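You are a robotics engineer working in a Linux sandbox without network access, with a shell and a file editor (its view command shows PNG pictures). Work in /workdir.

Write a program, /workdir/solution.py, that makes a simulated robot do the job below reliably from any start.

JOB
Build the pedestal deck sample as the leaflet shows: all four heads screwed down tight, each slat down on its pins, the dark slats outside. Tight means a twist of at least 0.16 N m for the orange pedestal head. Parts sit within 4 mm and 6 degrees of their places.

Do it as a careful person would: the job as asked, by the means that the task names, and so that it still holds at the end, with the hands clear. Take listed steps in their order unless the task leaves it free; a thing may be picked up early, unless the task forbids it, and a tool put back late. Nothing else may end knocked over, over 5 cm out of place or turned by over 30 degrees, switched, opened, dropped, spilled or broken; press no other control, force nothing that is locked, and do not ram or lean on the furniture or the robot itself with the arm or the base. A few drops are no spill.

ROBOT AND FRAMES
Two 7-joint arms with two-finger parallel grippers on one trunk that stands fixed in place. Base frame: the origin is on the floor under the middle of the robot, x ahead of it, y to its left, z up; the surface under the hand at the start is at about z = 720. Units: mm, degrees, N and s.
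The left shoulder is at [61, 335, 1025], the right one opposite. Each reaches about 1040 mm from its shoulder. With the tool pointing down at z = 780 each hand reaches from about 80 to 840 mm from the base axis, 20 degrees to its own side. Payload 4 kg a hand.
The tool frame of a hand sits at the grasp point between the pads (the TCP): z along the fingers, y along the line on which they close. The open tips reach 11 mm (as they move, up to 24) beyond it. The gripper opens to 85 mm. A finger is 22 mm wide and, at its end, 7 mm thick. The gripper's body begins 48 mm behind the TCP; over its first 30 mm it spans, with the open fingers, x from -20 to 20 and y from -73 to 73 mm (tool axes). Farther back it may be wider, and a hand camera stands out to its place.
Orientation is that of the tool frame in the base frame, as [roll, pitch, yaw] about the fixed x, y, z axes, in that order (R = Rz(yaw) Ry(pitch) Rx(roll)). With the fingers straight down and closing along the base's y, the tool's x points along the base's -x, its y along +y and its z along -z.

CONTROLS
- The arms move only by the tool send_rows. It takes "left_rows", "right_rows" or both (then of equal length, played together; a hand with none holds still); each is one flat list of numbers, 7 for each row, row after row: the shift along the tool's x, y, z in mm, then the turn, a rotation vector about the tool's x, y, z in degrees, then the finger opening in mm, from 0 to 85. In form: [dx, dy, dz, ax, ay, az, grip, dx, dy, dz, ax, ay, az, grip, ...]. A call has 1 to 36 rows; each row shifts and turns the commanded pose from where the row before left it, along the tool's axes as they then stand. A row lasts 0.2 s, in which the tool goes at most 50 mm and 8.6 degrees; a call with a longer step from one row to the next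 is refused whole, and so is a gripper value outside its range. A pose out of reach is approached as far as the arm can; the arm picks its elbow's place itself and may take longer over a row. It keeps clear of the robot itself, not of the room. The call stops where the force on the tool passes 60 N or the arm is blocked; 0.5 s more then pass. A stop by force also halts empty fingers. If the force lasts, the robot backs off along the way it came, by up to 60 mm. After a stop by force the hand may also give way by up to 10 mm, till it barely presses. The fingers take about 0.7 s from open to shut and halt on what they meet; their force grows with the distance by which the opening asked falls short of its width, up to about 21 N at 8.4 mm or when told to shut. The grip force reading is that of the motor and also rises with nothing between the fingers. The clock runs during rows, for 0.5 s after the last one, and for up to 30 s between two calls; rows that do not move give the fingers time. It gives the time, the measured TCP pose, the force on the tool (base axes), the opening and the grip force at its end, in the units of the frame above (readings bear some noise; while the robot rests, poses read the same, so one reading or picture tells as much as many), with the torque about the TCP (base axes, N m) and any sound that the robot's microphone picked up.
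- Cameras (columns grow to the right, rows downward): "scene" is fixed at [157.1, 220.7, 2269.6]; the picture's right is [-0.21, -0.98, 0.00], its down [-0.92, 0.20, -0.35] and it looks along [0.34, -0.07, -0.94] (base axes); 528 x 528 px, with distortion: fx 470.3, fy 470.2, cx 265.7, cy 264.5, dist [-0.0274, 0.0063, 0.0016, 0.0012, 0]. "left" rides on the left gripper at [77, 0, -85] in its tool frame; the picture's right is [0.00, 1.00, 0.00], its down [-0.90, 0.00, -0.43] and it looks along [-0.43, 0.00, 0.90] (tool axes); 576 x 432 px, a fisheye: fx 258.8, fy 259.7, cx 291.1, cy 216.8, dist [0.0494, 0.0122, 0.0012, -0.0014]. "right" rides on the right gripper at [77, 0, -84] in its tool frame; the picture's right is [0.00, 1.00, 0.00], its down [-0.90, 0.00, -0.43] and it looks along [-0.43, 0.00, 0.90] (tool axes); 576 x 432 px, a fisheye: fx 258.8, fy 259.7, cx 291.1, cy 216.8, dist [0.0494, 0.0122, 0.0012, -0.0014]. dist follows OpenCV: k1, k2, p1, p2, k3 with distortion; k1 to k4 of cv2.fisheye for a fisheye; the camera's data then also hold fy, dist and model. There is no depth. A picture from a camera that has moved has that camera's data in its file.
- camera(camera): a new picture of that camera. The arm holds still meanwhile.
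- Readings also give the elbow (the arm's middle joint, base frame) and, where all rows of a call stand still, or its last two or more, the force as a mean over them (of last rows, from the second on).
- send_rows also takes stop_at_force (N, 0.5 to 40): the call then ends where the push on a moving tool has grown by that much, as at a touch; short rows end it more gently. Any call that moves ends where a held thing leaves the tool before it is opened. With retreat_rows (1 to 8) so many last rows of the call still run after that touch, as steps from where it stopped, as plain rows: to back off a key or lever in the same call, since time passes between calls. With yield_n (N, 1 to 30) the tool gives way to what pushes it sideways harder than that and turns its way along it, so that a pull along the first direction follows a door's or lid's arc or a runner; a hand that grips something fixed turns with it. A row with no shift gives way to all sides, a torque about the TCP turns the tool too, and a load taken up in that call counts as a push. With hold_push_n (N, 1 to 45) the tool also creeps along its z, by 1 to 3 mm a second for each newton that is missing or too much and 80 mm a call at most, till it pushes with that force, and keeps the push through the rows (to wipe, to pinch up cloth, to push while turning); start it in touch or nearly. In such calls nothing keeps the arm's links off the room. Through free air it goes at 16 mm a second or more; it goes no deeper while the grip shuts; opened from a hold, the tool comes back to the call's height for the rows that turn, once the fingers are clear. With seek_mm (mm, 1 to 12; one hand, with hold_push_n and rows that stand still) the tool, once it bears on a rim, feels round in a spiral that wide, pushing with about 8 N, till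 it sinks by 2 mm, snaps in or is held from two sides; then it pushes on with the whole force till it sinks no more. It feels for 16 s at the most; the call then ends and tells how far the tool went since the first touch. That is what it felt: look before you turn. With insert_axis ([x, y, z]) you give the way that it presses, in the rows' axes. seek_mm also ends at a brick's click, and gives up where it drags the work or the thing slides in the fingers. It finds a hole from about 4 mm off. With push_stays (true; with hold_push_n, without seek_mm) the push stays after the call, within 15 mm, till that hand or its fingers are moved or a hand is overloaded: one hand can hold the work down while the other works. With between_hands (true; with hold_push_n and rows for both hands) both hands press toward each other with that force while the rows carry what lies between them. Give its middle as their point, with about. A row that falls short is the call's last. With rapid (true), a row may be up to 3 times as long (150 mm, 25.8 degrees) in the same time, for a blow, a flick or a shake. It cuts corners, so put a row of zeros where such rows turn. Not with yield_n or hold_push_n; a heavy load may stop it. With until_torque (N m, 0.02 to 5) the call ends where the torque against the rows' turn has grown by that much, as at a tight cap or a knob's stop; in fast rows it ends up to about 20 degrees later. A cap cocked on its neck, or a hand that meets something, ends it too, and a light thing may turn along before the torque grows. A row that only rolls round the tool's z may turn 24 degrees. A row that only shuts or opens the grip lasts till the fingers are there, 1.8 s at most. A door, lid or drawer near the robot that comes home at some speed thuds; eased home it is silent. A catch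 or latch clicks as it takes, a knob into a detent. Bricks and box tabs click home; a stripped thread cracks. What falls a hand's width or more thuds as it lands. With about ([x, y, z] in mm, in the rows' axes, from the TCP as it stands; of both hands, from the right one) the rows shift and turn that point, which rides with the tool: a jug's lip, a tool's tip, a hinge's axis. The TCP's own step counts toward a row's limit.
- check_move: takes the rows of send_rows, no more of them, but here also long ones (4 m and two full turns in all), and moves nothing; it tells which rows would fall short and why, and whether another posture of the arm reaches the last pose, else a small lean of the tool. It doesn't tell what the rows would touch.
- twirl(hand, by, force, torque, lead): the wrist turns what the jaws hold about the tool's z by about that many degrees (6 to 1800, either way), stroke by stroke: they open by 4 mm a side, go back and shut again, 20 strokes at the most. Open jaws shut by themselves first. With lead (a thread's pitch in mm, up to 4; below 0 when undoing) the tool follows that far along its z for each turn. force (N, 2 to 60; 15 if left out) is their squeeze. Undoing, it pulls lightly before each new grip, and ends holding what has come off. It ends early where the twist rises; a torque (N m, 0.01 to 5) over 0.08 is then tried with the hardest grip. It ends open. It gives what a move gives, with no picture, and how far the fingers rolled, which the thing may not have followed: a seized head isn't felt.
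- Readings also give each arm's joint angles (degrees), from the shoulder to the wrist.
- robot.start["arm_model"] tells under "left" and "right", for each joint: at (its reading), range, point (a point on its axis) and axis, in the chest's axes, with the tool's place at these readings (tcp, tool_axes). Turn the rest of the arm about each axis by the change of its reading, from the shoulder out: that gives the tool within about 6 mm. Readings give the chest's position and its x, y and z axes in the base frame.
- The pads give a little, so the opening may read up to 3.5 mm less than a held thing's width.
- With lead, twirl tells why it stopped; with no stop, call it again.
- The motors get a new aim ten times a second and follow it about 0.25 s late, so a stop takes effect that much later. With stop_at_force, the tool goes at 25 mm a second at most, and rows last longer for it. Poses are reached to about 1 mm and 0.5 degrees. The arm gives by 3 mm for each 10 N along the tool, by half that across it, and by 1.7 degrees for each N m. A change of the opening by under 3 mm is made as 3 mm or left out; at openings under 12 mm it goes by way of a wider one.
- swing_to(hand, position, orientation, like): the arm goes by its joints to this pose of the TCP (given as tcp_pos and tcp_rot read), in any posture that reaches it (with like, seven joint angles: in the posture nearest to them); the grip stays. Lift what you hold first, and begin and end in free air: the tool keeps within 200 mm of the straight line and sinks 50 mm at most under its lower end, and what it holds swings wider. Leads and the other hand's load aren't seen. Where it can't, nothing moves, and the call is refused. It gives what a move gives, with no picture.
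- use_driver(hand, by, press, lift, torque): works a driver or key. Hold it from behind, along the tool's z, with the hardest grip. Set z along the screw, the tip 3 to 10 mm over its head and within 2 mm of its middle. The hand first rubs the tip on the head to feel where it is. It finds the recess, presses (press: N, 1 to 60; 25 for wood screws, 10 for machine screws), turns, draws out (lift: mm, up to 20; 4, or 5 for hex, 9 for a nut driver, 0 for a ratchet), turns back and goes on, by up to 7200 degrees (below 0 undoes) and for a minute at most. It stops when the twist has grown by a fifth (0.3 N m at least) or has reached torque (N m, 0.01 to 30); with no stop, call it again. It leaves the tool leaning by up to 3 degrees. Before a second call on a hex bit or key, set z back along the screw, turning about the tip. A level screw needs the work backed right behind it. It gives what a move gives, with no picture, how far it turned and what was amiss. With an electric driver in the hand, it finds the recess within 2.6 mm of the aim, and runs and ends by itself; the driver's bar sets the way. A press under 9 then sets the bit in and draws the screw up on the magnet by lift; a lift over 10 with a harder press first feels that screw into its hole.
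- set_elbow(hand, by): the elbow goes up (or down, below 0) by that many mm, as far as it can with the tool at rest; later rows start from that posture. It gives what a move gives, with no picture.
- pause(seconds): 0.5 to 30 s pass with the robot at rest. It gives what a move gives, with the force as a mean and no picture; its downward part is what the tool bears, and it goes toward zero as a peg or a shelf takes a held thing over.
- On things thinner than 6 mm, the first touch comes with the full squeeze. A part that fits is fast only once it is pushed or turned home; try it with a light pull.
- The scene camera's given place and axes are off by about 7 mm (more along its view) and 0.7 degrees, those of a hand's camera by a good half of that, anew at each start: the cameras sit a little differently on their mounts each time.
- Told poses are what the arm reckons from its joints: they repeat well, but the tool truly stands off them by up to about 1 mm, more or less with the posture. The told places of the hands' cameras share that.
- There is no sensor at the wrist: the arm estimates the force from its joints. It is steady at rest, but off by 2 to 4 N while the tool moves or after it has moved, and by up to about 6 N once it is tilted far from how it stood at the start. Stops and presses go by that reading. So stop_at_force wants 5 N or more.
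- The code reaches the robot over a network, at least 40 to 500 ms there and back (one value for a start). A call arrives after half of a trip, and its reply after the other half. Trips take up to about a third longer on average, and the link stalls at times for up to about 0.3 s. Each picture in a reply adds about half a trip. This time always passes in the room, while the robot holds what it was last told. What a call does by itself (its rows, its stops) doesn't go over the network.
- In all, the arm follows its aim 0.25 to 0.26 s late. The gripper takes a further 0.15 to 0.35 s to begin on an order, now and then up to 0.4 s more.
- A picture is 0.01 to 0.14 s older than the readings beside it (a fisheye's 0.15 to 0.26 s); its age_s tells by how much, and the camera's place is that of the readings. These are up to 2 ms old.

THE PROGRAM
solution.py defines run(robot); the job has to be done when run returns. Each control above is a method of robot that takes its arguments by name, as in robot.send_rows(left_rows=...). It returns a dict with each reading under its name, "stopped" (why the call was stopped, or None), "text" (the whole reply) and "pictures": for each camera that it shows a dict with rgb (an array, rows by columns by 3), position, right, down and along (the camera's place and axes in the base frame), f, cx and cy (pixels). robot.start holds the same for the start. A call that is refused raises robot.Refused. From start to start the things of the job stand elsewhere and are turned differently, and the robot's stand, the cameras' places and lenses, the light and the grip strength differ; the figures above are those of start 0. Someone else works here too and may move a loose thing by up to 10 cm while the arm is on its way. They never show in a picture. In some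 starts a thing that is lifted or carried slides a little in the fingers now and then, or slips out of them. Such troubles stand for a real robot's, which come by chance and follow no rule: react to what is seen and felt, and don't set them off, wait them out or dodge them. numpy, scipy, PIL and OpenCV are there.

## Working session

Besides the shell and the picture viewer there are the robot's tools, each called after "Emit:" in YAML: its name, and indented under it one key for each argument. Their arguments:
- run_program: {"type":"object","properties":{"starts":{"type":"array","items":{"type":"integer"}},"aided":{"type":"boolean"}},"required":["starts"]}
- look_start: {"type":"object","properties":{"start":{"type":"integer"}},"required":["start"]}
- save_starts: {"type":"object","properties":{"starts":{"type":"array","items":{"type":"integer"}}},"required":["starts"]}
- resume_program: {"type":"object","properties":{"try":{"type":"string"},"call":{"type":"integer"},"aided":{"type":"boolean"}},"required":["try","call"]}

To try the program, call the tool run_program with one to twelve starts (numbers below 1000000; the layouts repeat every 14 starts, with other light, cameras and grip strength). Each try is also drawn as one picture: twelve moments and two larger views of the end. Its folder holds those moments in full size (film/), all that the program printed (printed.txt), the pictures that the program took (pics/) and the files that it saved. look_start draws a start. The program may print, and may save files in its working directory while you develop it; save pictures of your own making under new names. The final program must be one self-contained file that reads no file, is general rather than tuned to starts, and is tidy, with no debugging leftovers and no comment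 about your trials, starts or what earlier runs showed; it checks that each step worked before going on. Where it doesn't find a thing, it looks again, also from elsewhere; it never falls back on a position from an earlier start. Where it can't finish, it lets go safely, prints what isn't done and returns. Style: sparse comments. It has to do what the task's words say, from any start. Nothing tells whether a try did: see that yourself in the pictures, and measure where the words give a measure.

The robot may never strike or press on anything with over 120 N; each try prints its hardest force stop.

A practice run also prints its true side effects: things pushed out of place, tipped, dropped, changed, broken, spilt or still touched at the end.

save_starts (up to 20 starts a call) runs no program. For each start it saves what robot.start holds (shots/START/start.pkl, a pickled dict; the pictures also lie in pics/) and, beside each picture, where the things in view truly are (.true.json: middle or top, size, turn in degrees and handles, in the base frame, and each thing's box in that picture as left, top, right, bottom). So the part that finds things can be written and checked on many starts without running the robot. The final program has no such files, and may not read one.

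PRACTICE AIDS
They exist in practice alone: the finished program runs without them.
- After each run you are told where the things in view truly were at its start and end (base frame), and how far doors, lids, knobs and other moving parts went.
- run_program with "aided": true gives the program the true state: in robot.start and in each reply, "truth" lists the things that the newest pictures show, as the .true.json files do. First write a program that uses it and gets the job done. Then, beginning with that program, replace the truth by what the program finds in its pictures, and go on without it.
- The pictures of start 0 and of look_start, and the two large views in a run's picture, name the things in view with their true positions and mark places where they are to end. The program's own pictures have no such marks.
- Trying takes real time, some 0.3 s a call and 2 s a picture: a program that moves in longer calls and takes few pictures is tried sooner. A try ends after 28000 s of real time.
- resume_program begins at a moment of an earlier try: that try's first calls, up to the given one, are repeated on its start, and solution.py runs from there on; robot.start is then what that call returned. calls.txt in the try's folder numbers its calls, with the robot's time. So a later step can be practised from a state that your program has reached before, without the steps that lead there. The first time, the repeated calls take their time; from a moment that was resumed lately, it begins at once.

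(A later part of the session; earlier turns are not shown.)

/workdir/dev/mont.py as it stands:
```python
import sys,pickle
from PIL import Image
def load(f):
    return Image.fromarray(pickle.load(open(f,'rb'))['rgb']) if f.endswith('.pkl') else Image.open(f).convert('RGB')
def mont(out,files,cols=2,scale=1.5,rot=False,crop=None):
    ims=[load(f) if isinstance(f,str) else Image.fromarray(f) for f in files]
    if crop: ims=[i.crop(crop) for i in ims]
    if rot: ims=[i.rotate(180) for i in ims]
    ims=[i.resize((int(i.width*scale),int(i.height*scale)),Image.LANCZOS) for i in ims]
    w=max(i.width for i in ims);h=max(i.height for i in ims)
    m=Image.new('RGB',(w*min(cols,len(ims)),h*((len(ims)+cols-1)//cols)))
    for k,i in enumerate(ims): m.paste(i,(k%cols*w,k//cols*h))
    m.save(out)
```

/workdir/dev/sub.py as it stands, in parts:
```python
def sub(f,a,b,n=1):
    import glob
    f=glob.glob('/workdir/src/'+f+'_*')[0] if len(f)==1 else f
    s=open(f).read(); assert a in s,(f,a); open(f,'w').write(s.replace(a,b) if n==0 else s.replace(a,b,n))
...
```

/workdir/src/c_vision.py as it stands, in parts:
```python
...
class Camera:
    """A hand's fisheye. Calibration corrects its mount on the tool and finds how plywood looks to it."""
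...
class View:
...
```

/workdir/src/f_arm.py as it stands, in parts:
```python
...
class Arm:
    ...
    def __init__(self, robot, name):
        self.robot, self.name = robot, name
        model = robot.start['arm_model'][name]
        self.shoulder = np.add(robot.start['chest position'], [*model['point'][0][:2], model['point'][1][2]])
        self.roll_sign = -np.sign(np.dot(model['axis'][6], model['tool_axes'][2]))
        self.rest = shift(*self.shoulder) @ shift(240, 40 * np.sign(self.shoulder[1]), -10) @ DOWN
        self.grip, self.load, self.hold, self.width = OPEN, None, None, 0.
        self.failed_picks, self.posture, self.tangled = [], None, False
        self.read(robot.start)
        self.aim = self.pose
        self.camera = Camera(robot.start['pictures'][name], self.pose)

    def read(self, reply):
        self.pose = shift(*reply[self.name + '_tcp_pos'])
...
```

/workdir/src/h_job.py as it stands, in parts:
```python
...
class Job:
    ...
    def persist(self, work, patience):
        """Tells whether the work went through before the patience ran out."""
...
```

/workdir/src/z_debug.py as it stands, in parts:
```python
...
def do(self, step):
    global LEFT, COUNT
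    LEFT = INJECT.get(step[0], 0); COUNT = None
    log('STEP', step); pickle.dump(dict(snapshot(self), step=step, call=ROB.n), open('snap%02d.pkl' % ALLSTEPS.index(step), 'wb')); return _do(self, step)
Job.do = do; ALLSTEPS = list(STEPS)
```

```bash
cd /workdir; sed -n 1,320p src/h_job.py
```

```text
# ---------------------------------------------------------------- the job

TABLE = 720.
LEAD = 4.
STALL_TORQUE = .34
# Heights of the parts' undersides over that of the paver.
HEAD_LOOSE, HEAD_TIGHT, PAD_SEAT, JOIST_SEAT = 37., 25., 55., 63.
STUDS = [(x, y) for x in (STUD_X, -STUD_X) for y in (STUD_Y, -STUD_Y)]
STEPS = ([('head', x, y) for x, y in STUDS] + [('pad', x, y) for x, y in STUDS]
         + [('joist', 0, y) for y in (STUD_Y, -STUD_Y)] + [('rim', x, 0) for x in (SLOT, -SLOT)]
         + [('sand', x, 0) for x in (PINS[2], PINS[1])] + [('walnut', x, 0) for x in (PINS[3], PINS[0])])
# Where each arm looks from: the point in the paver's frame, the wrist's roll, the height and the tilt.
STATIONS = dict(left=[(0, 0, -135, 170, 0), (0, 0, -55, 150, -15), (0, 0, 35, 150, 10), (0, 0, 125, 150, -20),
                      (-15, 330, 80, 210, 0), (-15, 490, 0, 190, 0)],
                right=[(-20, -430, 150, 210, 0), (0, -450, 70, 200, 0), (40, -430, -10, 200, 0),
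                       (-40, -460, -90, 200, 0), (-20, -210, -100, 180, 0), (-40, -120, -25, 170, 0)])


def raised(pose, by):
    return shift(z=by) @ pose


def backed_off(tool, by):
    """Up by so much, in the plane between the pads."""
    way = UP - tool[2, 1] * tool[:3, 1]
    return shift(*way * by / way[2]) @ tool


def off_seat(part, seat):
    """How far a part stands over a seat and beside it."""
    spots = np.zeros((1, 3)) if part.kind in DISCS else grid((-STUD_Y, STUD_Y), [0], [0])
    moves = apply(inv(seat) @ part.pose, spots) - spots * np.sign(seat[:3, 0] @ part.pose[:3, 0])
    return moves[:, 2].max() + 9 * (lean(part.pose) > 5), np.abs(moves[:, :2]).max()


class Job:
    def __init__(self, robot):
        self.robot = robot
        self.arms = self.left, self.right = Arm(robot, 'left'), Arm(robot, 'right')
        self.board = self.paver = self.room = None
        self.loose, self.placed, self.lost, self.racks, self.strays = [], {}, [], [], []
        self.pushes = collections.Counter()

    # ------------------------------------------------------------ what is where

    def things(self, but=None):
        return [thing for thing in [self.board, self.paver, *self.placed.values(), *self.loose] if thing is not but]

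    def terrain(self, but=None):
        return Terrain(self.things(but) + self.racks + [self.room])

    def seat(self, step):
        kind, x, y = step
        if kind in ('head', 'pad', 'joist'):
            return self.paver.pose @ shift(x, y, dict(head=HEAD_LOOSE, pad=PAD_SEAT, joist=JOIST_SEAT)[kind])
        a, b = (apply(self.placed['joist', 0, side].pose, (x, 0, 0)) for side in (-STUD_Y, STUD_Y))
        z = self.paver.pose[2, 3] + JOIST_SEAT + (.5 if kind == 'rim' else 28)
        return shift(*(a + b)[:2] / 2, z) @ turn(z=np.degrees(np.arctan2(*(b - a)[1::-1])))

    def free_seats(self, kind):
        """The seats that a part of this kind could fall into now."""
        todo = [step for step in STEPS if step not in self.placed]
        kinds = SLATS if kind in SLATS else [kind]
        return [self.seat(step) for step in todo if step[0] in kinds and todo[0][0] in kinds]

    def survey(self):
        views = [View(self.robot.start['pictures'][arm.name], arm.camera, arm.pose, arm.gap) for arm in self.arms]
        for y in (200, 450, -50, None):
            self.paver = find_paver(views, TABLE + BOARD[2])
            if self.paver:
                break
            if y is None:
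                raise Trouble('the paver was not found')
            self.left.move(self.left.vantage((680, y, TABLE), -90, 260))
            views = [self.left.look()]
        views = {arm: [] for arm in self.arms}
        for arm in self.arms:
            for pose in self.stations(arm):
                arm.move(pose)
                views[arm].append(arm.look())
            arm.move(arm.rest)
            arm.posture = arm.joints
        left, right = views.values()
        calibrate(left[:4], [self.paver], [(9, 9, 9, .01, .01, 2)])
        calibrate(right, [copy.copy(self.paver)], [(.1, .1, .1, .01, .01, .02)])
        learn_plywood(self.paver, left)
        learn_plywood(self.paver, right)
        self.board = find_board(left + right, self.paver)
        self.room = Thing('room', self.board.pose)
        calibrate(right, [copy.copy(self.paver), copy.copy(self.board)],
                  [(1, 1, .7, .01, .01, .2), (1.5, 3, .7, .01, .01, .2)])
        for kind in COUNTS:
            self.take_stock(left + right, kind)
        self.racks = [Thing('rack', part.pose) for part in self.loose if part.kind == 'rim']

    def stations(self, arm):
        return [arm.vantage(apply(self.paver.pose, (x, y, 0)), *way) for x, y, *way in STATIONS[arm.name]]

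    def missing(self, kind):
        return COUNTS[kind] - sum(thing.kind == kind for thing in self.things())

    def take_stock(self, views, kind, near=None, fallen=False):
        table = apply(self.board.pose, grid((-215, 370), (-640, 630), (-2, 190)))
        low, high = table.min(0), table.max(0)
        if near is not None:
            span = 190 if kind in DISCS else 290
            low, high = (np.clip(np.clip(near, low, high) + side, low, high) for side in (-span, span))
        if self.missing(kind) and fallen:
            found = seek_fallen(kind, self.missing(kind), views, self.things(), low, high, self.free_seats(kind))
            self.loose += found
            self.strays += found
        elif self.missing(kind):
            self.loose += seek(kind, self.missing(kind), views, self.things(), low, high)

    def look_from(self, arm, poses):
        views, arm.grip = [], OPEN
        room, points = Terrain([self.board, self.room]), np.vstack(hand_points(85, 85))
        for pose in poses:
            inward = unit((self.board.pose[:3, 3] - pose[:3, 3]) * [1, 1, 0])
            options = np.array([arm.drawn_in(shift(*inward * by) @ pose) for by in range(0, 400, 15)])
            self.travel(arm, options[(room.rise(options, points, 20) < 0).argmax()])
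            views.append(arm.look())
        return views

    def search(self, kind, near=None):
        """Looks for a part round where it was last, and then all over the table."""
        views = []
        if near is not None:
            near = np.r_[near[:2], self.paver.pose[2, 3]]
            arm = min(self.arms, key=lambda a: np.linalg.norm(a.shoulder - near) + 150 * (apart(a.pose, a.rest) < 10))
            views = self.look_from(arm, [arm.vantage(near, roll, 180 if kind in DISCS else 220, 0, aside)
                                         for roll, aside in ((-100, 35), (0, 0), (100, 35))])
            if np.linalg.norm(near - self.paver.pose[:3, 3]) < 260:
                self.find_deck(views)
            doubtful = [part for part in self.loose
                        if np.linalg.norm(part.middle - near) < 200 and not self.still_there(part, views, 3)]
            self.loose = [part for part in self.loose if part not in doubtful]
            self.take_stock(views, kind, near, True)
            for part in doubtful:
                if part.kind != kind and not self.still_there(part, views, 3):
                    self.take_stock(views, part.kind, part.middle, True)
                if self.missing(part.kind) and not overlaps(part, self.loose):
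                    self.loose.append(part)
        if self.missing(kind):
            for arm in self.arms:
                views += self.look_from(arm, [arm.drawn_in(raised(pose, 30)) for pose in self.stations(arm)[1:]])
            self.take_stock(views, kind, None, True)

    def lose(self, part):
        self.loose = [other for other in self.loose if other is not part]
        self.lost.append(part)

    def find_deck(self, views):
        """The deck stands loose, so it may have been shoved."""
        deck, sigma = [self.paver, *self.placed.values()], (4, 4, .2, .01, .01, 1.5)
        align(deck, views, sigma, self.things())
        merit = edge_support(self.paver, views, deck).min()
        if merit < .55 and (paver := find_paver(views, self.paver.pose[2, 3])):
            change = paver.pose @ inv(self.paver.pose)
            moved = [Thing(thing.kind, raised(change, -change[2, 3]) @ thing.pose) for thing in deck]
            align(moved, views, sigma, moved)
            if edge_support(moved[0], views, moved).min() > merit + .1:
                for thing, new in zip(deck, moved):
                    thing.pose = new.pose

    def track_deck(self, view, others):
        """Takes up the small error that the arm's poses have in its present posture."""
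        deck = [self.paver, *self.placed.values()]
        align(deck, [view], (1, 1, .3, .01, .01, .3), others, reaches=(7, 4, 2.5, 2))
        for joist in deck:
            if joist.kind == 'joist':
                align([joist], [view], (.4, .4, .01, .01, .01, .3), others, reaches=(3, 2))

    # ------------------------------------------------------------ moving parts

    def travel(self, arm, goal):
        """Goes over everything to the goal, once the other arm is out of the way."""
        for other in self.arms:
            if other is not arm and goal is not arm.rest and apart(other.pose, other.rest) > 10:
                self.travel(other, other.rest)
        points = np.vstack(hand_points(round(arm.gap), max(round(arm.gap), round(arm.grip))))
        if arm.load:
            points = np.vstack([points, apply(arm.hold, arm.load.solid.skin(8.))])
        things, room, floor = Terrain(self.things(arm.load)), Terrain([self.board, self.room]), self.paver.pose[2, 3]
        if room.rise(goal[None], points, 0)[0] > 0:
            raise Trouble(f'there is no room for the {arm.name} hand')
        open_air = apply(self.board.pose, (-110, 0, 200))
        open_air[1] = np.clip((arm.pose[1, 3] + goal[1, 3]) / 2, open_air[1] - 400, open_air[1] + 200)
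        for stops in ([], [shift(*open_air - T[:3, 3]) @ T for T in (arm.pose, goal)]):
            way = np.array([arm.pose] + arm.route(stops + [goal], 20))
            lowest = (points @ way[:, 2, :3].T + way[:, 2, 3]).min(0)
            rise = np.maximum(things.rise(way, points, 22) + 18, floor + 60 - lowest)
            if not stops:
                rise = np.maximum(rise, room.rise(way, points, 9) + 5)
            top = (way[:, 2, 3] + rise)[rise > 0].max(initial=0)
            if top < floor + 330:
                break
        ends = [[arm.drawn_in(raised(T, top - T[2, 3]))] * int(T[2, 3] < top) for T in (arm.pose, goal)]
        arm.move(*ends[0], *(arm.drawn_in(raised(T, max(top - T[2, 3], 0))) for T in stops), *ends[1], goal)

    def still_there(self, part, views, sigma):
        before, tilt = part.pose, 2 if lean(part.pose) > 2.5 else .3
        sigmas = sigma, sigma, .5, tilt, tilt, sigma / 2
        if best_fit(part, views, self.things(part), [before], sigmas, shift(*part.middle), unseen=1) < SEEN:
            part.pose = before
            return False
        return True

    def pick(self, arm, part, choice):
        grip, planned = choice.grip, part.pose @ choice.twist
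        part.pose, arm.grip = planned, grip.opening
        arm.failed_picks.append(planned @ grip.pose)
        hover = arm.drawn_in(backed_off(raised(planned @ grip.pose, choice.rise), 65))
        self.travel(arm, hover)
        if not self.still_there(part, [arm.look()], 3):
            self.lose(part)
            raise Trouble(f'a {part.kind} is not where it was')
        arm.failed_picks.pop()
        choice = choose(arm, part.pose, AS_IT_IS, grip, self.terrain(part), grip.spare + 1, slack=5)
        if apart(planned, part.pose) > 6 or choice.cost == np.inf:
            raise Trouble(f'a {part.kind} lies otherwise than it seemed')
        tool = raised(part.pose @ grip.pose, choice.rise)
        arm.feel(arm.drawn_in(backed_off(tool, 30)), tool, step=5)
        if arm.pose[2, 3] < tool[2, 3] + 2.5:
            self.still_there(part, [arm.look()], 1)
            if arm.grasp(part, grip):
                arm.feel(arm.drawn_in(raised(arm.pose, 16)), force=15, step=5)
                return grip
        arm.failed_picks.append(tool)
        self.lose(part)
        self.let_go(arm, grip.opening)
        raise Trouble(f'the fingers did not get round a {part.kind}')

    def measure_hold(self, arm, view, unseen=1.):
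        """The part may have slid or swung between the pads."""
        part, pads = arm.load, arm.pose @ shift(z=tip(arm.gap) - 6)
        slides = sorted(grid((0, -9, 9, -18, 18), (0, 8), (0, -9, 9, -20, 20)).tolist(), key=np.linalg.norm)
        starts = [pads @ shift(x, 0, z) @ turn(y=pitch) @ inv(pads) @ part.pose for x, z, pitch in slides]
        if best_fit(part, [view], [], starts, (4, .6, 2, .7, 4, .5), pads, unseen) < SEEN:
            part.pose = arm.pose @ arm.hold
            raise Trouble(f'a {part.kind} does not sit in the fingers as it did')
        arm.hold = inv(arm.pose) @ part.pose

    def let_go(self, arm, opening, aside=(0, 0, 0)):
        arm.load = None
        arm.set_grip(opening)
        clear = shift(*aside) @ arm.pose
        if np.linalg.norm(aside) > 1:
            clear = arm.leaned(clear, clear[:3, 3])
            arm.feel(clear, step=2)
        arm.move(*(arm.drawn_in(backed_off(clear, by)) for by in (12, 28, 55)))

    def set_down(self, arm, grip, spot):
        part, terrain = arm.load, self.terrain(arm.load)

        def aim():
            choice = choose(arm, spot, twists(part.kind, 'rest'), grip._replace(pose=inv(arm.hold)), terrain, 9, 6)
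            if choice.cost == np.inf:
                raise Trouble(f'a {part.kind} cannot be set down')
            return spot @ choice.twist @ inv(arm.hold), choice

        self.travel(arm, arm.drawn_in(raised(aim()[0], 30)))
        self.measure_hold(arm, arm.look())
        tool, choice = aim()
        if not arm.feel(arm.drawn_in(raised(tool, 22)), raised(tool, choice.rise + 3), step=5):
            arm.feel(raised(tool, choice.rise - 1), force=6, step=1.5)
        self.let_go(arm, grip.opening)
        part.pose = landing(part.kind, spot, choice.twist)

    def spots(self, part, arms):
        """Free spots clear of the finished deck, and the terrain as it will be then."""
        later = Terrain(self.things(part) + self.racks + [self.room, Thing('deck', self.paver.pose)])
        return free_spots(part.kind, self.board, later, arms, part.middle), later

    @staticmethod
    def place(arm, part, grip, spots, terrain):
        """The best of the spots to set down a part that is held by this grip."""
        return cheapest(Relay(extra + way.cost, arm, part, way, spot) for extra, spot in spots
                        for ways in (twists(part.kind, 'rest'), twists_as_held(part.kind, grip))
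                        for way in [choose(arm, spot, ways, grip, terrain, 8)])

    def plan_relay(self, part, taker, onward, limit=np.inf):
        """The best way for either arm to move the part to where the taker gets one of the onward grips on it."""
        kind, terrain, best = part.kind, self.terrain(part), Relay(limit)
        least = min(cost for cost, _ in onward)
        for arm in self.arms:
            picks = [choose(arm, part.pose, twists(kind), grip, terrain, grip.spare)
                     for grip in grips(kind) + odd_grips(kind) * (part in self.strays)]
            picks = sorted((pick for pick in picks if pick.cost < np.inf), key=lambda pick: pick.cost)
            spots, later = self.spots(part, {arm, taker})
            for (extra, spot), pick in itertools.product(spots, picks[:30 if part in self.strays else 8]):
                cost = 1 + extra / 2 + pick.cost
                if cost + least < best.cost:
                    place = choose(arm, spot, twists(kind, 'rest'), pick.grip, terrain, 6)
                    cost += place.cost
                    if cost + least < best.cost:
                        then = choose_pick(taker, kind, landing(kind, spot, place.twist), later, onward)
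                        best = cheapest([best, Relay(cost + min(then.cost, least + 15), arm, part, pick, spot)])
        return best

    def relay(self, plan):
        self.set_down(plan.arm, self.pick(plan.arm, plan.part, plan.way), plan.spot)

    def obtain(self, arm, parts, onward):
        """Gets one of the parts into this hand, by way of free spots if it cannot be taken straight."""
        good = min(cost for cost, _ in onward) + 3
        for _ in range(4):
            picks = {part: choose_pick(arm, part.kind, part.pose, self.terrain(part), onward) for part in parts}
            part = min(parts, key=lambda p: picks[p].cost)
            plans = [self.plan_relay(p, arm, onward, picks[part].cost) for p in parts if picks[part].cost > good]
            plan = cheapest(plans)
            if plan.cost < picks[part].cost:
                self.relay(plan)
                parts, good = [plan.part], good + 20
            elif picks[part].cost < np.inf:
                return self.pick(arm, part, picks[part])
            else:
                break
        terrain = self.terrain(part)
```

```bash
cd /workdir; sed -n 321,620p src/h_job.py
```

```text
        plan = cheapest(Relay(way.cost, hand, part, way) for grip in grips_as_it_lies(part) for hand in self.arms
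                        for way in [choose(hand, part.pose, AS_IT_IS, grip, terrain, grip.spare)])
        if plan.cost < np.inf:
            self.pick(plan.arm, part, plan.way)
        else:
            self.drag(part)
        raise Trouble(f'a {part.kind} lies awkwardly')

    def drag(self, part):
        """Slides a part that offers no grip under the finger tips: into a seat next to it, or to a freer place."""
        arm = min(self.arms, key=lambda a: np.linalg.norm(a.shoulder - part.middle))
        terrain, skin = self.terrain(part), part.solid.skin(4.)

        def hindrance(way):
            poses = np.array([shift(*way * share) @ part.pose for share in np.linspace(0, 1, 7)])
            climb = terrain.rise(poses, skin, 0)
            points = apply(poses[-1], skin)
            crowd = np.mean([terrain.under(points, margin) > part.middle[2] for margin in (5, 10, 15, 22)])
            return (climb.max() > max(climb[0], 0) + 3) + (terrain.under(points) <= terrain.table).mean() + crowd

        ways = [(seat @ inv(part.pose) @ [*part.middle, 1])[:3] - part.middle for seat in self.free_seats(part.kind)
                if off_seat(part, seat)[1] < 30 and lean(part.pose) < 35]
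        way = min(ways or np.vstack([ring(length, 0, 24) for length in (12, 20, 32)]), key=hindrance) * [1, 1, 0]
        top = np.r_[part.middle[:2], Terrain([self.board, part]).under(part.middle, 7)]
        self.lose(part)
        if abs(self.touch(arm, part, top, heading(part.pose) + np.arange(0, 360, 90), 0)) < 8:
            goal = shift(*way) @ arm.aim
            arm.send([arm.aim] * 3 + arm.route([goal], 3) + [goal], hold_push_n=8)
        arm.aim = arm.pose
        arm.move(arm.drawn_in(raised(arm.pose, 40)))

    def hand_over(self, given, onward):
        """Passes a bar from the right hand to the left, which takes it a quarter turn nearer to its top."""
        giver, taker, part = self.right, self.left, self.right.load
        place = shift(*apply(self.board.pose, (-40, -270, 120))) @ turn(x=45 - 90 * quarter(given))
        self.travel(giver, place @ shift(z=-SECTIONS[part.kind][1] / 2) @ inv(giver.hold))
        self.measure_hold(giver, giver.look())
        hand = cKDTree(apply(giver.pose, np.vstack(hand_points(given.width, given.opening))))
        choice = cheapest(Choice(cost + grip.cost + taker.strain(tool[None])[0], grip) for cost, grip in onward
                          for tool in [part.pose @ grip.pose] if quarter(grip) == quarter(given) - 1
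                          and hand.query(apply(tool, np.vstack(hand_points(grip.width, grip.opening))))[0].min() > 15)
        if choice.cost == np.inf:
            raise Trouble(f'a {part.kind} cannot be handed over')
        grip = choice.grip
        tool, taker.grip = part.pose @ grip.pose, grip.opening
        taker.move(taker.drawn_in(tool @ shift(z=-100)), tool @ shift(z=-45))
        if taker.feel(tool, step=5) or not taker.grasp(part, grip):
            giver, given = taker, grip
        giver.load = None
        giver.set_grip(given.opening)
        giver.move(*(giver.drawn_in(giver.pose @ shift(z=-by)) for by in (15, 35, 100)), giver.rest)
        if not taker.load:
            raise Trouble(f'a {part.kind} was not handed over')
        return grip

    def fetch(self, step):
        """Gets a part for this step into the left hand, the right way up."""
        kind, seat = step[0], self.seat(step)
        parts = [part for part in self.loose if part.kind == kind]
        parts = [part for part in parts if part in self.strays] or parts
        part, terrain = parts[0], self.terrain(parts[0])
        onward = [(choose(self.left, seat, twists(kind, 'seat'), grip, terrain, DROP[kind]).cost, grip)
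                  for grip in grips(kind)]
        if min(cost for cost, _ in onward) == np.inf:
            raise Trouble(f'the seat of a {kind} is out of reach')
        if kind in DISCS or part.pose[2, 2] > abs(part.pose[2, 1]):
            return self.obtain(self.left, parts, onward)
        sides = [(3 * quarter(grip), grip) for grip in odd_grips(kind)
                 if quarter(grip) in (1, 2) and grip.pose[0, 3] < -25 and -.1 < grip.pose[0, 2] < .5]
        while quarter(given := self.obtain(self.right, [part], sides)) == 2:
            spots = list(self.spots(part, self.arms)[0])
            grip = self.hand_over(given, [(self.place(self.left, part, grip, spots, terrain).cost, grip)
                                          for grip in odd_grips(kind) if quarter(grip) == 1])
            self.set_down(self.left, grip, self.place(self.left, part, grip, spots, terrain).spot)
        return self.hand_over(given, onward)

    def make_room(self, step):
        """Moves aside the parts that the hand could hardly get at once this step is done."""
        kind = step[0]
        deck, coming = Thing('deck', self.paver.pose), Thing(kind, self.seat(step))
        for part in list(self.loose):
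            alone = part.kind == kind and sum(other.kind == kind for other in self.loose) == 1
            gap = deck.solid.distance(apply(inv(deck.pose), points := apply(part.pose, part.solid.skin(8.)))).min()
            aloft = points[:, 2].min() > deck.pose[2, 3] + 5 or gap < 0 and part in self.strays
            if part.kind == kind and (alone or part in self.strays) or gap > 85 and not aloft:
                continue
            others, any_grip = self.things(part) + [self.room], [(0, grip) for grip in grips(part.kind)]
            now, then = (choose_pick(self.left, part.kind, part.pose, Terrain(others + more), any_grip).cost
                         for more in ([], [coming]))
            if (aloft or then > now + 1.6) and (plan := self.plan_relay(part, self.left, any_grip)).arm:
                self.relay(plan)

    # ------------------------------------------------------------ fitting parts

    def insert(self, step, grip):
        arm, part, kind = self.left, self.left.load, step[0]
        terrain = self.terrain(part)

        def aim():
            seat = self.seat(step)
            choice = choose(arm, seat, twists(kind, 'seat'), grip._replace(pose=inv(arm.hold)), terrain, DROP[kind] + 1, 3)
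            if choice.cost == np.inf:
                raise Trouble(f'a {kind} cannot be seated as it is held')
            return seat, seat @ choice.twist @ inv(arm.hold), choice.rise

        seat, tool, rise = aim()
        self.travel(arm, arm.drawn_in(raised(tool, ENTRY[kind] + 22)))
        for dx, dy in ((0, 0), (0, 0), (0, 1.2), (0, -1.2), (1.2, 0), (-1.2, 0), (0, 2.2), (0, -2.2)):
            for _ in range(3):
                view = arm.look()
                self.measure_hold(arm, view, unseen=0)
                self.track_deck(view, self.things())
                before, (seat, tool, rise) = tool, aim()
                arm.feel(arm.drawn_in(raised(tool, ENTRY[kind] + 8)), step=5)
                if apart(before, tool) < 2.5 and np.linalg.norm(rotvec(inv(before) @ tool)) < 3:
                    break
            tool = raised(shift(*seat[:3, :3] @ (dx, dy, 0)) @ tool, rise + .5)
            arm.feel(arm.drawn_in(raised(tool, max(ENTRY[kind] + 3 - rise, 0))), tool, force=6, step=2)
            if part.pose[2, 3] - seat[2, 3] < max(ENTRY[kind] - 3.5, rise + 2):
                pads = apply(arm.pose, (0, 0, tip(arm.gap) - 8))
                upright = about(apply(part.pose, (0, 0, 14)), turn(*-swing(part.pose[:3, 2])))
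                return self.let_go(arm, grip.opening, (apply(upright, pads) - pads) * [1, 1, 0] * (kind == 'rim'))
            arm.move(arm.drawn_in(raised(arm.pose, 10)))
        raise Trouble(f'a {kind} did not go into its seat')

    def inspect(self, part, seat, heights=(0, 5, 11)):
        """Gives how far the part is seen to stand over its seat and beside it."""
        arm = self.left
        if part.kind in ('joist', 'rim'):
            side = arm.pose[:3, 1] * [1, 1, 0]
            side *= -np.sign(side @ arm.stretch(arm.pose))
            arm.move(arm.drawn_in(shift(*side * (70 + side @ (seat[:3, 3] - arm.pose[:3, 3]))) @ arm.pose))
        view, others, before = arm.look(), self.things(part), self.paver.pose
        part.pose = seat
        self.track_deck(view, others + [part])
        seat = self.paver.pose @ inv(before) @ seat
        sigma = (1.5, 1, 3, 3, 2, 1) if len(heights) > 1 else (2, 1, .3, .2, .2, 1)
        if best_fit(part, [view], others, [seat @ shift(z=z) for z in heights], sigma) < SEEN:
            return np.inf, np.inf
        return off_seat(part, seat)

    def touch(self, arm, part, point, yaws, opening):
        """Sets the finger tips down on a point of the part. Gives how far over it they came to bear."""
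        tools = np.array([arm.leaned(shift(*point) @ turn(z=yaw) @ DOWN @ shift(z=-tip(opening)), point) for yaw in yaws])
        clear = self.terrain(part).rise(tools, hand_points(opening, opening)[1], 6) < -3
        costs = np.where(clear, arm.strain(tools, 5), np.inf)
        if costs.min() == np.inf:
            raise Trouble(f'a {part.kind} is out of reach')
        tool, arm.grip = tools[costs.argmin()], opening
        self.travel(arm, arm.drawn_in(raised(tool, 40)))
        if not arm.feel(arm.drawn_in(raised(tool, 20)), step=5):
            arm.feel(raised(tool, -12), force=9, step=2)
        return apply(arm.pose, hand_shape(opening)[0].corners)[:, 2].min() - point[2]

    def press(self, part, seat):
        """Pushes on the part's middle. Gives how far it is felt to stand over its seat."""
        arm, top = self.left, apply(seat, (0, 0, SECTIONS[part.kind][1]))
        yaws = [arm.bearing(top)] if part.kind in DISCS else [heading(seat), heading(seat) + 180]
        high = self.touch(arm, part, top, yaws, 28 if part.kind in DISCS else 0 if part.kind == 'rim' else 14)
        arm.grip = 70
        arm.move(arm.drawn_in(raised(arm.pose, 50)))
        return high if high > -5 else np.inf

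    def seated(self, part, step, fell_in):
        """Checks by eye, and by a push where that leaves doubt; the gaps of the deck hide a slat's height."""
        high, beside = (np.inf, 0) if fell_in or part.kind in SLATS else self.inspect(part, self.seat(step))
        if high > 2.2 and beside < 5:
            high = self.press(part, self.seat(step))
            if high < 2.2:
                _, beside = self.inspect(part, self.seat(step), heights=[0])
        return high < 2.2 and beside < 3.5

    def fit_part(self, step):
        fell_in = [part for part in self.loose if part.kind == step[0] and off_seat(part, self.seat(step))[1] < 3.5
                   and lean(part.pose) < 12 and self.pushes[step] < 2]
        self.pushes[step] += 1
        if fell_in:
            part = fell_in[0]
        else:
            grip = self.fetch(step)
            part, self.pushes[step] = self.left.load, 0
            self.insert(step, grip)
        if not self.seated(part, step, fell_in):
            self.lose(part)
            raise Trouble(f'a {part.kind} does not sit right')
        self.loose.remove(part)
        self.placed[step] = part

    def screw(self, step):
        """Turns a head down stroke by stroke, slowly at the end, until it stalls the wrist twice over."""
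        arm, head, stud = self.left, self.placed[step], self.paver.pose @ shift(*step[1:])
        facing = shift(*stud[:3, 3]) @ turn(z=arm.bearing(stud[:3, 3]))

        def tool(roll, height):
            return facing @ turn(z=roll) @ shift(z=max(height, HEAD_TIGHT) + 17) @ DOWN @ turn(y=tilt) @ shift(z=-10)

        def rolled():
            side = (inv(facing) @ arm.aim)[:3, 1]
            return np.degrees(np.arctan2(side[0], -side[1]))

        for tilt in range(0, 32, 2):
            rolls = [roll for roll in range(0, 101, 20) if np.isfinite(arm.strain(tool(roll, HEAD_TIGHT)[None])[0])]
            if len(rolls) > 3:
                break
        else:
            raise Trouble('a head is out of reach')
        height, sweep, stalls = min(HEAD_LOOSE, (inv(stud) @ head.pose)[2, 3] + .5), rolls[-1], 0
        arm.grip = 68
        self.travel(arm, arm.drawn_in(raised(tool(sweep, height), 65)))
        blocked = arm.feel(arm.drawn_in(raised(tool(sweep, height), 30)), tool(sweep, height), step=5)
        while not blocked and stalls < 2 and height > HEAD_TIGHT - 1.2 * LEAD:
            if rolled() < 25 - sweep:
                arm.set_grip(68)
                arm.take_up_drift(.6)
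                arm.send([tool(roll, height) for roll in np.r_[np.arange(rolled(), sweep, 8.), sweep, sweep]])
            arm.set_grip(0)
            if abs(arm.gap - 52) > 4:
                break
            roll, free = rolled(), (height - HEAD_TIGHT) / LEAD * 360 - 70
            angles = spread(0, min(free, roll + sweep), 7) if free > 25 else spread(0, roll + sweep, 3.5)
            stroke = [tool(roll - angle, height - angle / 360 * LEAD) for angle in angles + angles[0]]
            stopped = arm.send(stroke, until_torque=STALL_TORQUE)
            turned = roll - rolled()
            height -= turned / 360 * LEAD
            stalls = stalls + 1 if stopped and turned < 6 else 0
            if stopped:
                arm.set_grip(68)
        self.let_go(arm, 68)
        high, beside = self.inspect(head, stud @ shift(z=HEAD_TIGHT))
        if beside > 3:
            del self.placed[step]
            self.lose(head)
        if stalls < 2 or high > 2.2 or beside > 3:
            raise Trouble('a head is not screwed down')
        head.pose = self.paver.pose @ shift(*step[1:], HEAD_TIGHT)

    # ------------------------------------------------------------ the whole

    def free_hands(self):
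        """Puts down by feel whatever is still held."""
        for arm in self.arms:
            if arm.tangled:
                arm.untangle()
        for arm in self.arms:
            if part := arm.load:
                grip = Grip(inv(arm.hold), round(arm.gap), min(round(arm.gap) + 14, 85), 0, 0)
                place = self.place(arm, part, grip, self.spots(part, {arm, self.left})[0], self.terrain(part))
                if place.cost == np.inf:
                    raise Trouble(f'there is no place to set a {part.kind} down')
                tool = place.spot @ place.way.twist @ grip.pose
                self.travel(arm, arm.drawn_in(raised(tool, 40)))
                arm.feel(raised(tool, place.way.rise - 2), force=6, step=2.5)
                self.lose(part)
                self.let_go(arm, grip.opening)

    def do(self, step):
        kind = step[0]
        self.free_hands()
        while self.lost:
            part = self.lost.pop()
            self.search(part.kind, part.middle)
        if step not in self.placed:
            if not any(part.kind == kind for part in self.loose):
                self.search(kind)
            if not any(part.kind == kind for part in self.loose):
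                raise Hopeless(f'no {kind} was found')
            self.make_room(step)
            self.fit_part(step)
        if kind == 'head':
            self.screw(step)

    def withdraw(self):
        self.free_hands()
        for arm in self.arms:
            self.travel(arm, arm.rest)

    def persist(self, work, patience):
        """Tells whether the work went through before the patience ran out."""
        while patience > 0:
            try:
                work()
                return True
            except (Trouble, self.robot.Refused) as trouble:
                print(f'Trouble: {trouble}.')
                patience -= 6 if isinstance(trouble, Hopeless) else 1
                if isinstance(trouble, Slipped):
                    self.lose(trouble.part)
        return False


def run(robot):
    job, todo = Job(robot), list(STEPS)
    if job.persist(job.survey, 3):
        while todo and job.persist(functools.partial(job.do, todo[0]), 16):
            todo.pop(0)
        job.persist(job.withdraw, 3)
    print('Not done: ' + ', '.join(kind for kind, _, _ in todo) if todo else 'The deck sample is built.')
```

```bash
cd /workdir; cat dev/sub.py dev/build.sh dev/mock.py dev/rp.py dev/sb.py; ps aux | grep rp.py | head -3; ls runs | tail -30
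```

```text
def sub(f,a,b,n=1):
    import glob
    f=glob.glob('/workdir/src/'+f+'_*')[0] if len(f)==1 else f
    s=open(f).read(); assert a in s,(f,a); open(f,'w').write(s.replace(a,b) if n==0 else s.replace(a,b,n))
def between(f,a,z,b):
    import glob
    f=glob.glob('/workdir/src/'+f+'_*')[0] if len(f)==1 else f
    s=open(f).read(); i=s.index(a); j=s.index(z,i+1) if z else len(s); open(f,'w').write(s[:i]+b+s[j:])
cd /workdir; if [ "$1" = final ]; then cat src/[a-y]_*.py > solution.py; else cat src/[a-z]_*.py > solution.py; fi; python3 -c "import solution" ; wc -l solution.py
# kinematic mock: vision is replaced by the believed poses
exec(open('dev/h.py').read())
class Mock:
    class Refused(Exception): pass
    def __init__(s,n):
        s.start=pickle.load(open(f'shots/{n%14}/start.pkl','rb')); s.r=dict(s.start); s.T={}; s.clock=0; s.turn=0; s.pics=0; s.maxreach=0; s.maxroll=0
        for a in ('left','right'):
            T=shift(*s.r[a+'_tcp_pos']); T[:3,:3]=Rotation.from_euler('xyz',s.r[a+'_tcp_rot'],degrees=True).as_matrix(); s.T[a]=T
    def send_rows(s,left_rows=None,right_rows=None,**o):
        a='left' if left_rows else 'right'; rows=np.reshape(left_rows or right_rows,(-1,7)); arm=getattr(s.job,a); s.r['stopped']=None; k=3 if o.get('rapid') else 1
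        assert len(rows)<=36 and np.linalg.norm(rows[:,:3],axis=1).max()<=50*k and np.linalg.norm(rows[:,3:6],axis=1).max()<=8.6*k,rows
        roll=arm.roll
        for r in rows:
            s.T[a]=s.T[a]@nudge(r); s.clock+=.2; st=arm.stretch(s.T[a]); s.maxreach=max(s.maxreach,np.linalg.norm(st))
            roll=arm.coordinates(s.T[a],roll)[6]-arm.bearing(arm.shoulder+st)
            if s.clock>20: s.maxroll=max(s.maxroll,abs(roll))
            if 'until_torque' in o:
                s.turn+=np.linalg.norm(r[3:6])
                if s.turn>1075: s.r['stopped']='torque'; break
        if 'stop_at_force' in o: s.turn=0
        s.r[a+'_torque']=[0,0,-.4*bool(s.r['stopped'])]; s.clock+=.8
        s.r[a+'_joint angles']=[0]*6+[roll*arm.roll_sign]
        s.r[a+'_finger_gap']=rows[-1,6] or s.width
        s.r[a+'_tcp_pos']=s.T[a][:3,3]; s.r[a+'_tcp_rot']=Rotation.from_matrix(s.T[a][:3,:3]).as_euler('xyz',degrees=True); return s.r
    def pause(s,seconds): s.clock+=seconds+.3; return s.r
def look(self): self.robot.pics+=1
Arm.look=look
Job.still_there=lambda *a:True; Job.measure_hold=Job.track_deck=lambda *a:None
def best_fit(part,views,others,starts,*a): part.pose=starts[0]; return 1
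_g=Arm.grasp
def grasp(self,part,grip):
    self.robot.width=grip.width; return _g(self,part,grip)
Arm.grasp=grasp
_pr=Job.press
Job.press=lambda *a:(_pr(*a),0)[1]
_ho=Job.hand_over
Job.hand_over=lambda *a:(print(' HAND',end=''),_ho(*a))[1]
Job.search=lambda *a:None
_pick=Job.pick
def pick(self,arm,part,c):
    self.robot.width=c.grip.width; g=_pick(self,arm,part,c); print(' %s%s%.0f/%.0f'%(arm.name[0].upper(),part.kind[:2],180-lean(arm.pose),c.rise),end=''); return g
Job.pick=pick
_lg=Job.let_go
def let_go(self,arm,*a):
    if arm.load and lean(arm.load.pose)>.5: print(' lean%.0f'%lean(arm.load.pose),end='')
    if arm.load and arm.load.pose[2,3]<740: print('>(%.0f,%.0f)'%tuple(arm.load.pose[:2,3]),end='')
    _lg(self,arm,*a)
Job.let_go=let_go
def world(n):
    r=Mock(n); job=r.job=Job(r); dx=50*(n%14==1); job.paver=Thing('paver',shift(688+dx,183,731)); job.board=Thing('board',shift(668+dx,182,720)); job.room=Thing('room',job.board.pose)
    job.loose=truth(n); ter=Terrain([job.board])
    for t in job.loose:
        t.pose[2,3]=731
        if t.tilt>2:
            t.pose=min(ter.tippings(t),key=lambda p:abs(lean(p)-t.tilt))
    job.racks=[Thing('rack',p.pose) for p in job.loose if p.kind=='rim']
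    for a in job.arms: a.move(a.rest)
    return r,job
if __name__=='__main__':
  for n in (map(int,sys.argv[1:]) if sys.argv[1:] else range(14)):
    r,job=world(n); t=time.time(); print(n,end='')
    for st in STEPS:
        if not job.do(st): print('FAIL',st); break
    print(' | clock %.0f pics %d reach %.0f roll %.0f cpu %.0f'%(r.clock,r.pics,r.maxreach,r.maxroll,time.time()-t))
# python3 dev/rp.py RUN... : replays a run with its own solution.py and saves the state at each picture in cases.pkl
import sys,os,pickle,glob,tempfile,inspect
import numpy as np
NEW=os.environ.get('NEW')
def replay(run):
    d=os.path.abspath(glob.glob(f'/workdir/runs/{run}')[-1]); f=open(d+'/rec.pkl','rb'); rec=[]
    while True:
        try: rec.append(pickle.load(f))
        except Exception: break
    class End(BaseException): pass
    class R:
        replay=1
        class Refused(Exception): pass
        def __init__(s): s.start=s.last=rec[0][2]; s.n=0; s.clock=0; s.truth=[]
        def __getattr__(s,n):
            def f(**k):
                s.n+=1
                if s.n>=len(rec) or rec[s.n][0]!=n: print('diverged at',s.n); raise End
                o=rec[s.n][2]
                if 'refused' in o: raise s.Refused(o['refused'])
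                s.clock=o.get('clock',s.clock); s.last=o
                if n=='camera': s.truth=o.get('truth') or []
                return o
            return f
    os.chdir(tempfile.mkdtemp()); G={'__name__':'sol'}; exec(compile(open('/workdir/solution.py' if NEW else d+'/solution.py').read(),'sol','exec'),G)
    cases={}; J=[]; init=G['Job'].__init__; look=G['Arm'].look
    def i2(s,r): init(s,r); J.append(s)
    def l2(s,*a,**k):
        v=look(s,*a,**k); j=J[0]; fr=sys._getframe(1)
        if j.board:
            part=fr.f_locals.get('part') or s.load
            cases[G['ROB'].n]=dict(who=fr.f_code.co_name,arm=s.name,pic=G['ROB'].last['pictures'][s.name],gap=s.gap,cam=dict(vars(s.camera)),pose=s.pose,truth=G['ROB'].truth,
              part=part and (part.kind,part.pose),held=bool(s.load),others=[(t.kind,t.pose) for t in j.things(part)],seat=fr.f_locals.get('seat'))
        return v
    G['Job'].__init__=i2; G['Arm'].look=l2
    if not NEW: G['print']=lambda *a,**k:None
    else: G['DBG']=sys.stdout
    try: G['run'](R())
    except End: pass
    if not NEW: pickle.dump(cases,open(d+'/cases.pkl','wb')); print(run,len(cases))
for r in sys.argv[1:]: replay(r)
# search bench: python3 dev/sb.py 'RUNGLOB' [n ...]
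exec(open('dev/h.py').read())
def centre(t): return apply(t.pose,(t.solid.low+t.solid.high)/2)
def triples(g):
    for p in sorted(glob.glob(f'runs/{g}/cases.pkl')):
        run=p.split('/')[1]; C=_cases(run); ns=sorted(C); groups=[]
        for a,n in zip([None]+ns,ns):
            if C[n]['who']!='look_from': continue
            if a is None or C[a]['who']!='look_from' or n-a>3: groups.append([])
            groups[-1].append(n)
        for gr in groups:
            if len(gr)>=3: yield run,gr[:3]
        _cases.cache_clear()
def setup(run,ns):
    cs=[case(run,n) for n in ns]; tr={}
    for c in cs:
        for t in (c.truth['things'] if isinstance(c.truth,dict) else c.truth): tr[tuple(t['centre'])]=t
    tr=list(tr.values()); others=[]; used=set()
    for o in cs[-1].others:
        same=[t for t in tr if NAMES.get(t['name'][:5])==o.kind and id(t) not in used]
        t=min(same,key=lambda t:np.linalg.norm(t['centre']-centre(o)),default=None)
        if o.kind in COUNTS and t is not None and np.linalg.norm(t['centre']-centre(o))<7: used.add(id(t))
        elif o.kind in COUNTS and lean(o.pose)>5: continue
        others.append(o)
    near=np.mean([c.pose[:3,3] for c in cs],0); near[2]=731
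    want=[t for t in tr if id(t) not in used and NAMES.get(t['name'][:5]) in COUNTS and np.abs(t['centre']-near)[:2].max()<170]
    return cs,others,near,want
if __name__=='__main__':
  for run,ns in triples(sys.argv[1]):
    if sys.argv[2:] and str(ns[0]) not in sys.argv[2:]: continue
    cs,others,near,want=setup(run,ns)
    job=Job.__new__(Job); job.board,job.paver=others[:2]; job.loose=others[2:]; job.placed={}; job.strays=[]
    for st in STEPS:
        if st[0] in('head','pad','joist') or ('joist',0,-STUD_Y) in job.placed:
            for o in list(job.loose):
                if o.kind==st[0] and apart(o.pose,job.seat(st)@shift(z=-12*(o.kind=='head')))<5: job.placed[st]=o; job.loose.remove(o)
    for kind in COUNTS:
        if job.missing(kind)>0:
            t0=time.process_time(); job.strays=[]; V=[c.view for c in cs]; job.find_deck(V); job.take_stock(V,kind,near,True)
            cs[-1].truth=[t for t in want if NAMES[t['name'][:5]]==kind]
            print(run[4:],ns[0],kind,'true',[(t['centre'],t['tilt']) for t in cs[-1].truth],'found',[(terr(cs[-1],p) if cs[-1].truth else centre(p).round(),round(float(support(p,V,job.things())),2)) for p in job.strays],'%.0fs'%(time.process_time()-t0),flush=True)
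            if sys.argv[2:]: mont('/tmp/m.png',[draw(v,job.strays,2,job.things()) for v in V],3,.75,crop=(220,80,930,700))
agent     5989  0.0  0.0   4320  2656 ?        S    16:54   0:00 grep rp.py
014_start34
014_start35
014_start36
014_start37
014_start38
014_start39
015_start40
015_start41
015_start42
015_start43
015_start44
015_start45
015_start46
015_start47
015_start48
015_start49
015_start50
015_start51
016_start52
016_start53
016_start54
016_start55
016_start56
016_start57
016_start58
016_start59
016_start60
016_start61
016_start62
016_start63
```

```bash
cd /workdir; export OMP_NUM_THREADS=1 OPENBLAS_NUM_THREADS=1; cat > /tmp/e.py <<'EOF'
exec(open('dev/sub.py').read())
sub('f',"""        self.camera = Camera(robot.start['pictures'][name], self.pose)
""","""        self.camera = Camera(robot.start['pictures'][name], self.pose)
        self.first_view = View(robot.start['pictures'][name], self.camera, self.pose, self.gap)
""")
sub('h',"views = [View(self.robot.start['pictures'][arm.name], arm.camera, arm.pose, arm.gap) for arm in self.arms]","views = [arm.first_view for arm in self.arms]")
sub('z',"""    global LEFT, COUNT
    LEFT = INJECT.get(step[0], 0); COUNT = None
""","""    global LEFT, COUNT, LASTSTEP
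    if step == LASTSTEP: return _do(self, step)
    LEFT = INJECT.get(step[0], 0); COUNT = None; LASTSTEP = step
""")
sub('z',"Job.do = do; ALLSTEPS = list(STEPS)","Job.do = do; ALLSTEPS = list(STEPS); LASTSTEP = None")
sub('dev/mock.py',"if not job.do(st): print","if not job.persist(functools.partial(job.do,st),16): print")
EOF
python3 /tmp/e.py; sh dev/build.sh; (time python3 dev/mock.py 0 1 2 3 4 5 6 > /tmp/m1.txt 2>&1 &  python3 dev/mock.py 7 8 9 10 11 12 13 > /tmp/m2.txt 2>&1; wait); cat /tmp/m1.txt /tmp/m2.txt | sed 's/>([0-9,-]*)//g' | awk '{print $1, NF, $(NF-9), $(NF-8), $(NF-7), $(NF-6),$(NF-5),$(NF-4),$(NF-3),$(NF-2),$(NF-1),$NF}'; grep -c Trouble /tmp/m1.txt /tmp/m2.txt
```

```text
1911 solution.py
/tmp/m1.txt:0
/tmp/m2.txt:0
real	0m1.479s
user	0m1.295s
sys	0m0.160s
awk: cmd. line:1: (FILENAME=- FNR=1) fatal: attempt to access field -3
```

```bash
cd /workdir; tail -8 /tmp/m1.txt; cat dev/h.py
```

```text
    ~~~~~~~~~~~~~^^^^^^
  File "src/h_job.py", line 502, in fit_part
    self.insert(step, grip)
    ~~~~~~~~~~~^^^^^^^^^^^^
  File "src/h_job.py", line 431, in insert
    self.measure_hold(arm, view, unseen=0)
    ~~~~~~~~~~~~~~~~~^^^^^^^^^^^^^^^^^^^^^
TypeError: <lambda>() got an unexpected keyword argument 'unseen'
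import sys,pickle,json,glob,time
sys.path.insert(0,'dev')
for f in sorted(glob.glob('src/[a-y]_*.py')): exec(compile(open(f).read(),f,'exec'))
from mont import mont
np.set_printoptions(precision=2,suppress=True,linewidth=200)
NAMES={'black':'pad','orang':'head','alumi':'joist','ivory':'rim','sand ':'sand','walnu':'walnut','pedes':'paver'}
def truth(s):
    seen={}
    for c in ('scene','left','right'):
        for t in json.load(open(f'shots/{s%14}/pics/000_{c}.true.json'))['things']: seen[tuple(t['centre'])]=t
    out=[]
    for t in seen.values():
        k=NAMES[t['name'][:5]]
        if k=='paver': continue
        th=Thing(k,shift(*t['centre'])@turn(z=t['yaw']+90*(k=='joist'))@shift(z=-t['size'][2]/2)); th.tilt=t['tilt']; out.append(th)
    return out
def old(n,run):
    c=pickle.load(open(f'runs/{run}/{n}.pkl','rb')); c['tool']=np.eye(4); c['tool'][:3,:3]=c['R']; c['tool'][:3,3]=c['p']; return c
def draw(view,things,sc=2,others=(),mask=False):
    im=np.clip((view.image+1.5*view.image.mean(2,keepdims=True))/2.5,0,255).astype(np.uint8)
    if mask: im[view.free==0,2]=120
    im=cv2.resize(im,None,fx=sc,fy=sc,interpolation=cv2.INTER_CUBIC)
    for t in things:
        o=Outline(t,view,others,2.5)
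        for p,m,s in zip(o.pixels(o.points),o.misses(),o.strength): cv2.circle(im,tuple(np.round((p+.5)*sc-.5).astype(int).tolist()),1 if sc>1.5 else 0,(0,255,0) if abs(m)<1.3 and s>6 else (0,120,255),-1)
    return im
def records(run):
    f=open(glob.glob(f'runs/{run}/rec.pkl')[-1],'rb'); out=[]
    while True:
        try: out.append(pickle.load(f))
        except Exception: return out
def P(o,a):
    T=shift(*o[a+'_tcp_pos']); T[:3,:3]=Rotation.from_euler('xyz',o[a+'_tcp_rot'],degrees=True).as_matrix(); return T
def all_views(run):
    rec=records(run); last=rec[0][2]; cams={a:Camera(last['pictures'][a],P(last,a)) for a in ('left','right')}; V={'left':[],'right':[]}
    for i,(n,k,o) in enumerate(rec):
        if 'left_tcp_pos' in o: last=o
        if n=='camera' and k['camera'] in cams:
            a=k['camera']; v=View(o['pictures'][a],cams[a],P(last,a),last[a+'_finger_gap']); v.n=i; v.truth=o.get('truth'); v.gap=last[a+'_finger_gap']; V[a].append(v)
    return V['left'],V['right']
def survey_views(s,run=None):
    if s<14 and not run:
        Q=[[old(side+str(i),'006_start%d'%s) for i in range(6)] for side in 'LR']; cams=[Camera(p[0],p[0]['tool']) for p in Q]
        L,Rv=[[View(p,c,p['tool'],85) for p in ps] for ps,c in zip(Q,cams)]
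    else: L,Rv=all_views(run or '009_start%d'%s)
    paver=Thing('paver',shift(688+50*(s%14==1),183,731))
    calibrate(L[:4],[paver],[(9,9,9,.01,.01,2)]); calibrate(Rv[:6],[paver],[(.1,.1,.1,.01,.01,.02)]); learn_plywood(paver,L[:6]); learn_plywood(paver,Rv[:6])
    return paver,L,Rv
ALL=(0,1,4,12,13,15,17,19,20,23,24,25,26)

class Case: pass
@functools.lru_cache(None)
def _cases(run): return pickle.load(open(glob.glob(f'runs/{run}/cases.pkl')[-1],'rb'))
def case(run,n):
    d=_cases(run)[n]; c=Case(); c.__dict__.update(d); cam=Camera.__new__(Camera); cam.__dict__.update(d['cam']); c.run=run; c.n=n
    c.view=View(d['pic'],cam,d['pose'],d['gap']); c.part=d['part'] and Thing(*d['part']); c.others=[Thing(*o) for o in d['others']]; return c
def cases(runs,who=None,kind=None):
    for p in sorted(glob.glob(f'runs/{runs}/cases.pkl')):
        run=p.split('/')[1]
        for n,d in _cases(run).items():
            if (not who or d['who'] in who) and (not kind or d['part'] and d['part'][0] in kind): yield case(run,n)
def terr(c,t=None):
    t=t or c.part; m=apply(t.pose,(t.solid.low+t.solid.high)/2); same=[x for x in c.truth if NAMES.get(x['name'][:5])==t.kind]
    if not same: return None
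    x=min(same,key=lambda x:np.linalg.norm(x['centre']-m)); return np.r_[m-x['centre'],0 if t.kind in DISCS else wrap(heading(t.pose)-x['yaw']-90*(t.kind=='joist'),180),lean(t.pose),x['tilt']].round(1)
```

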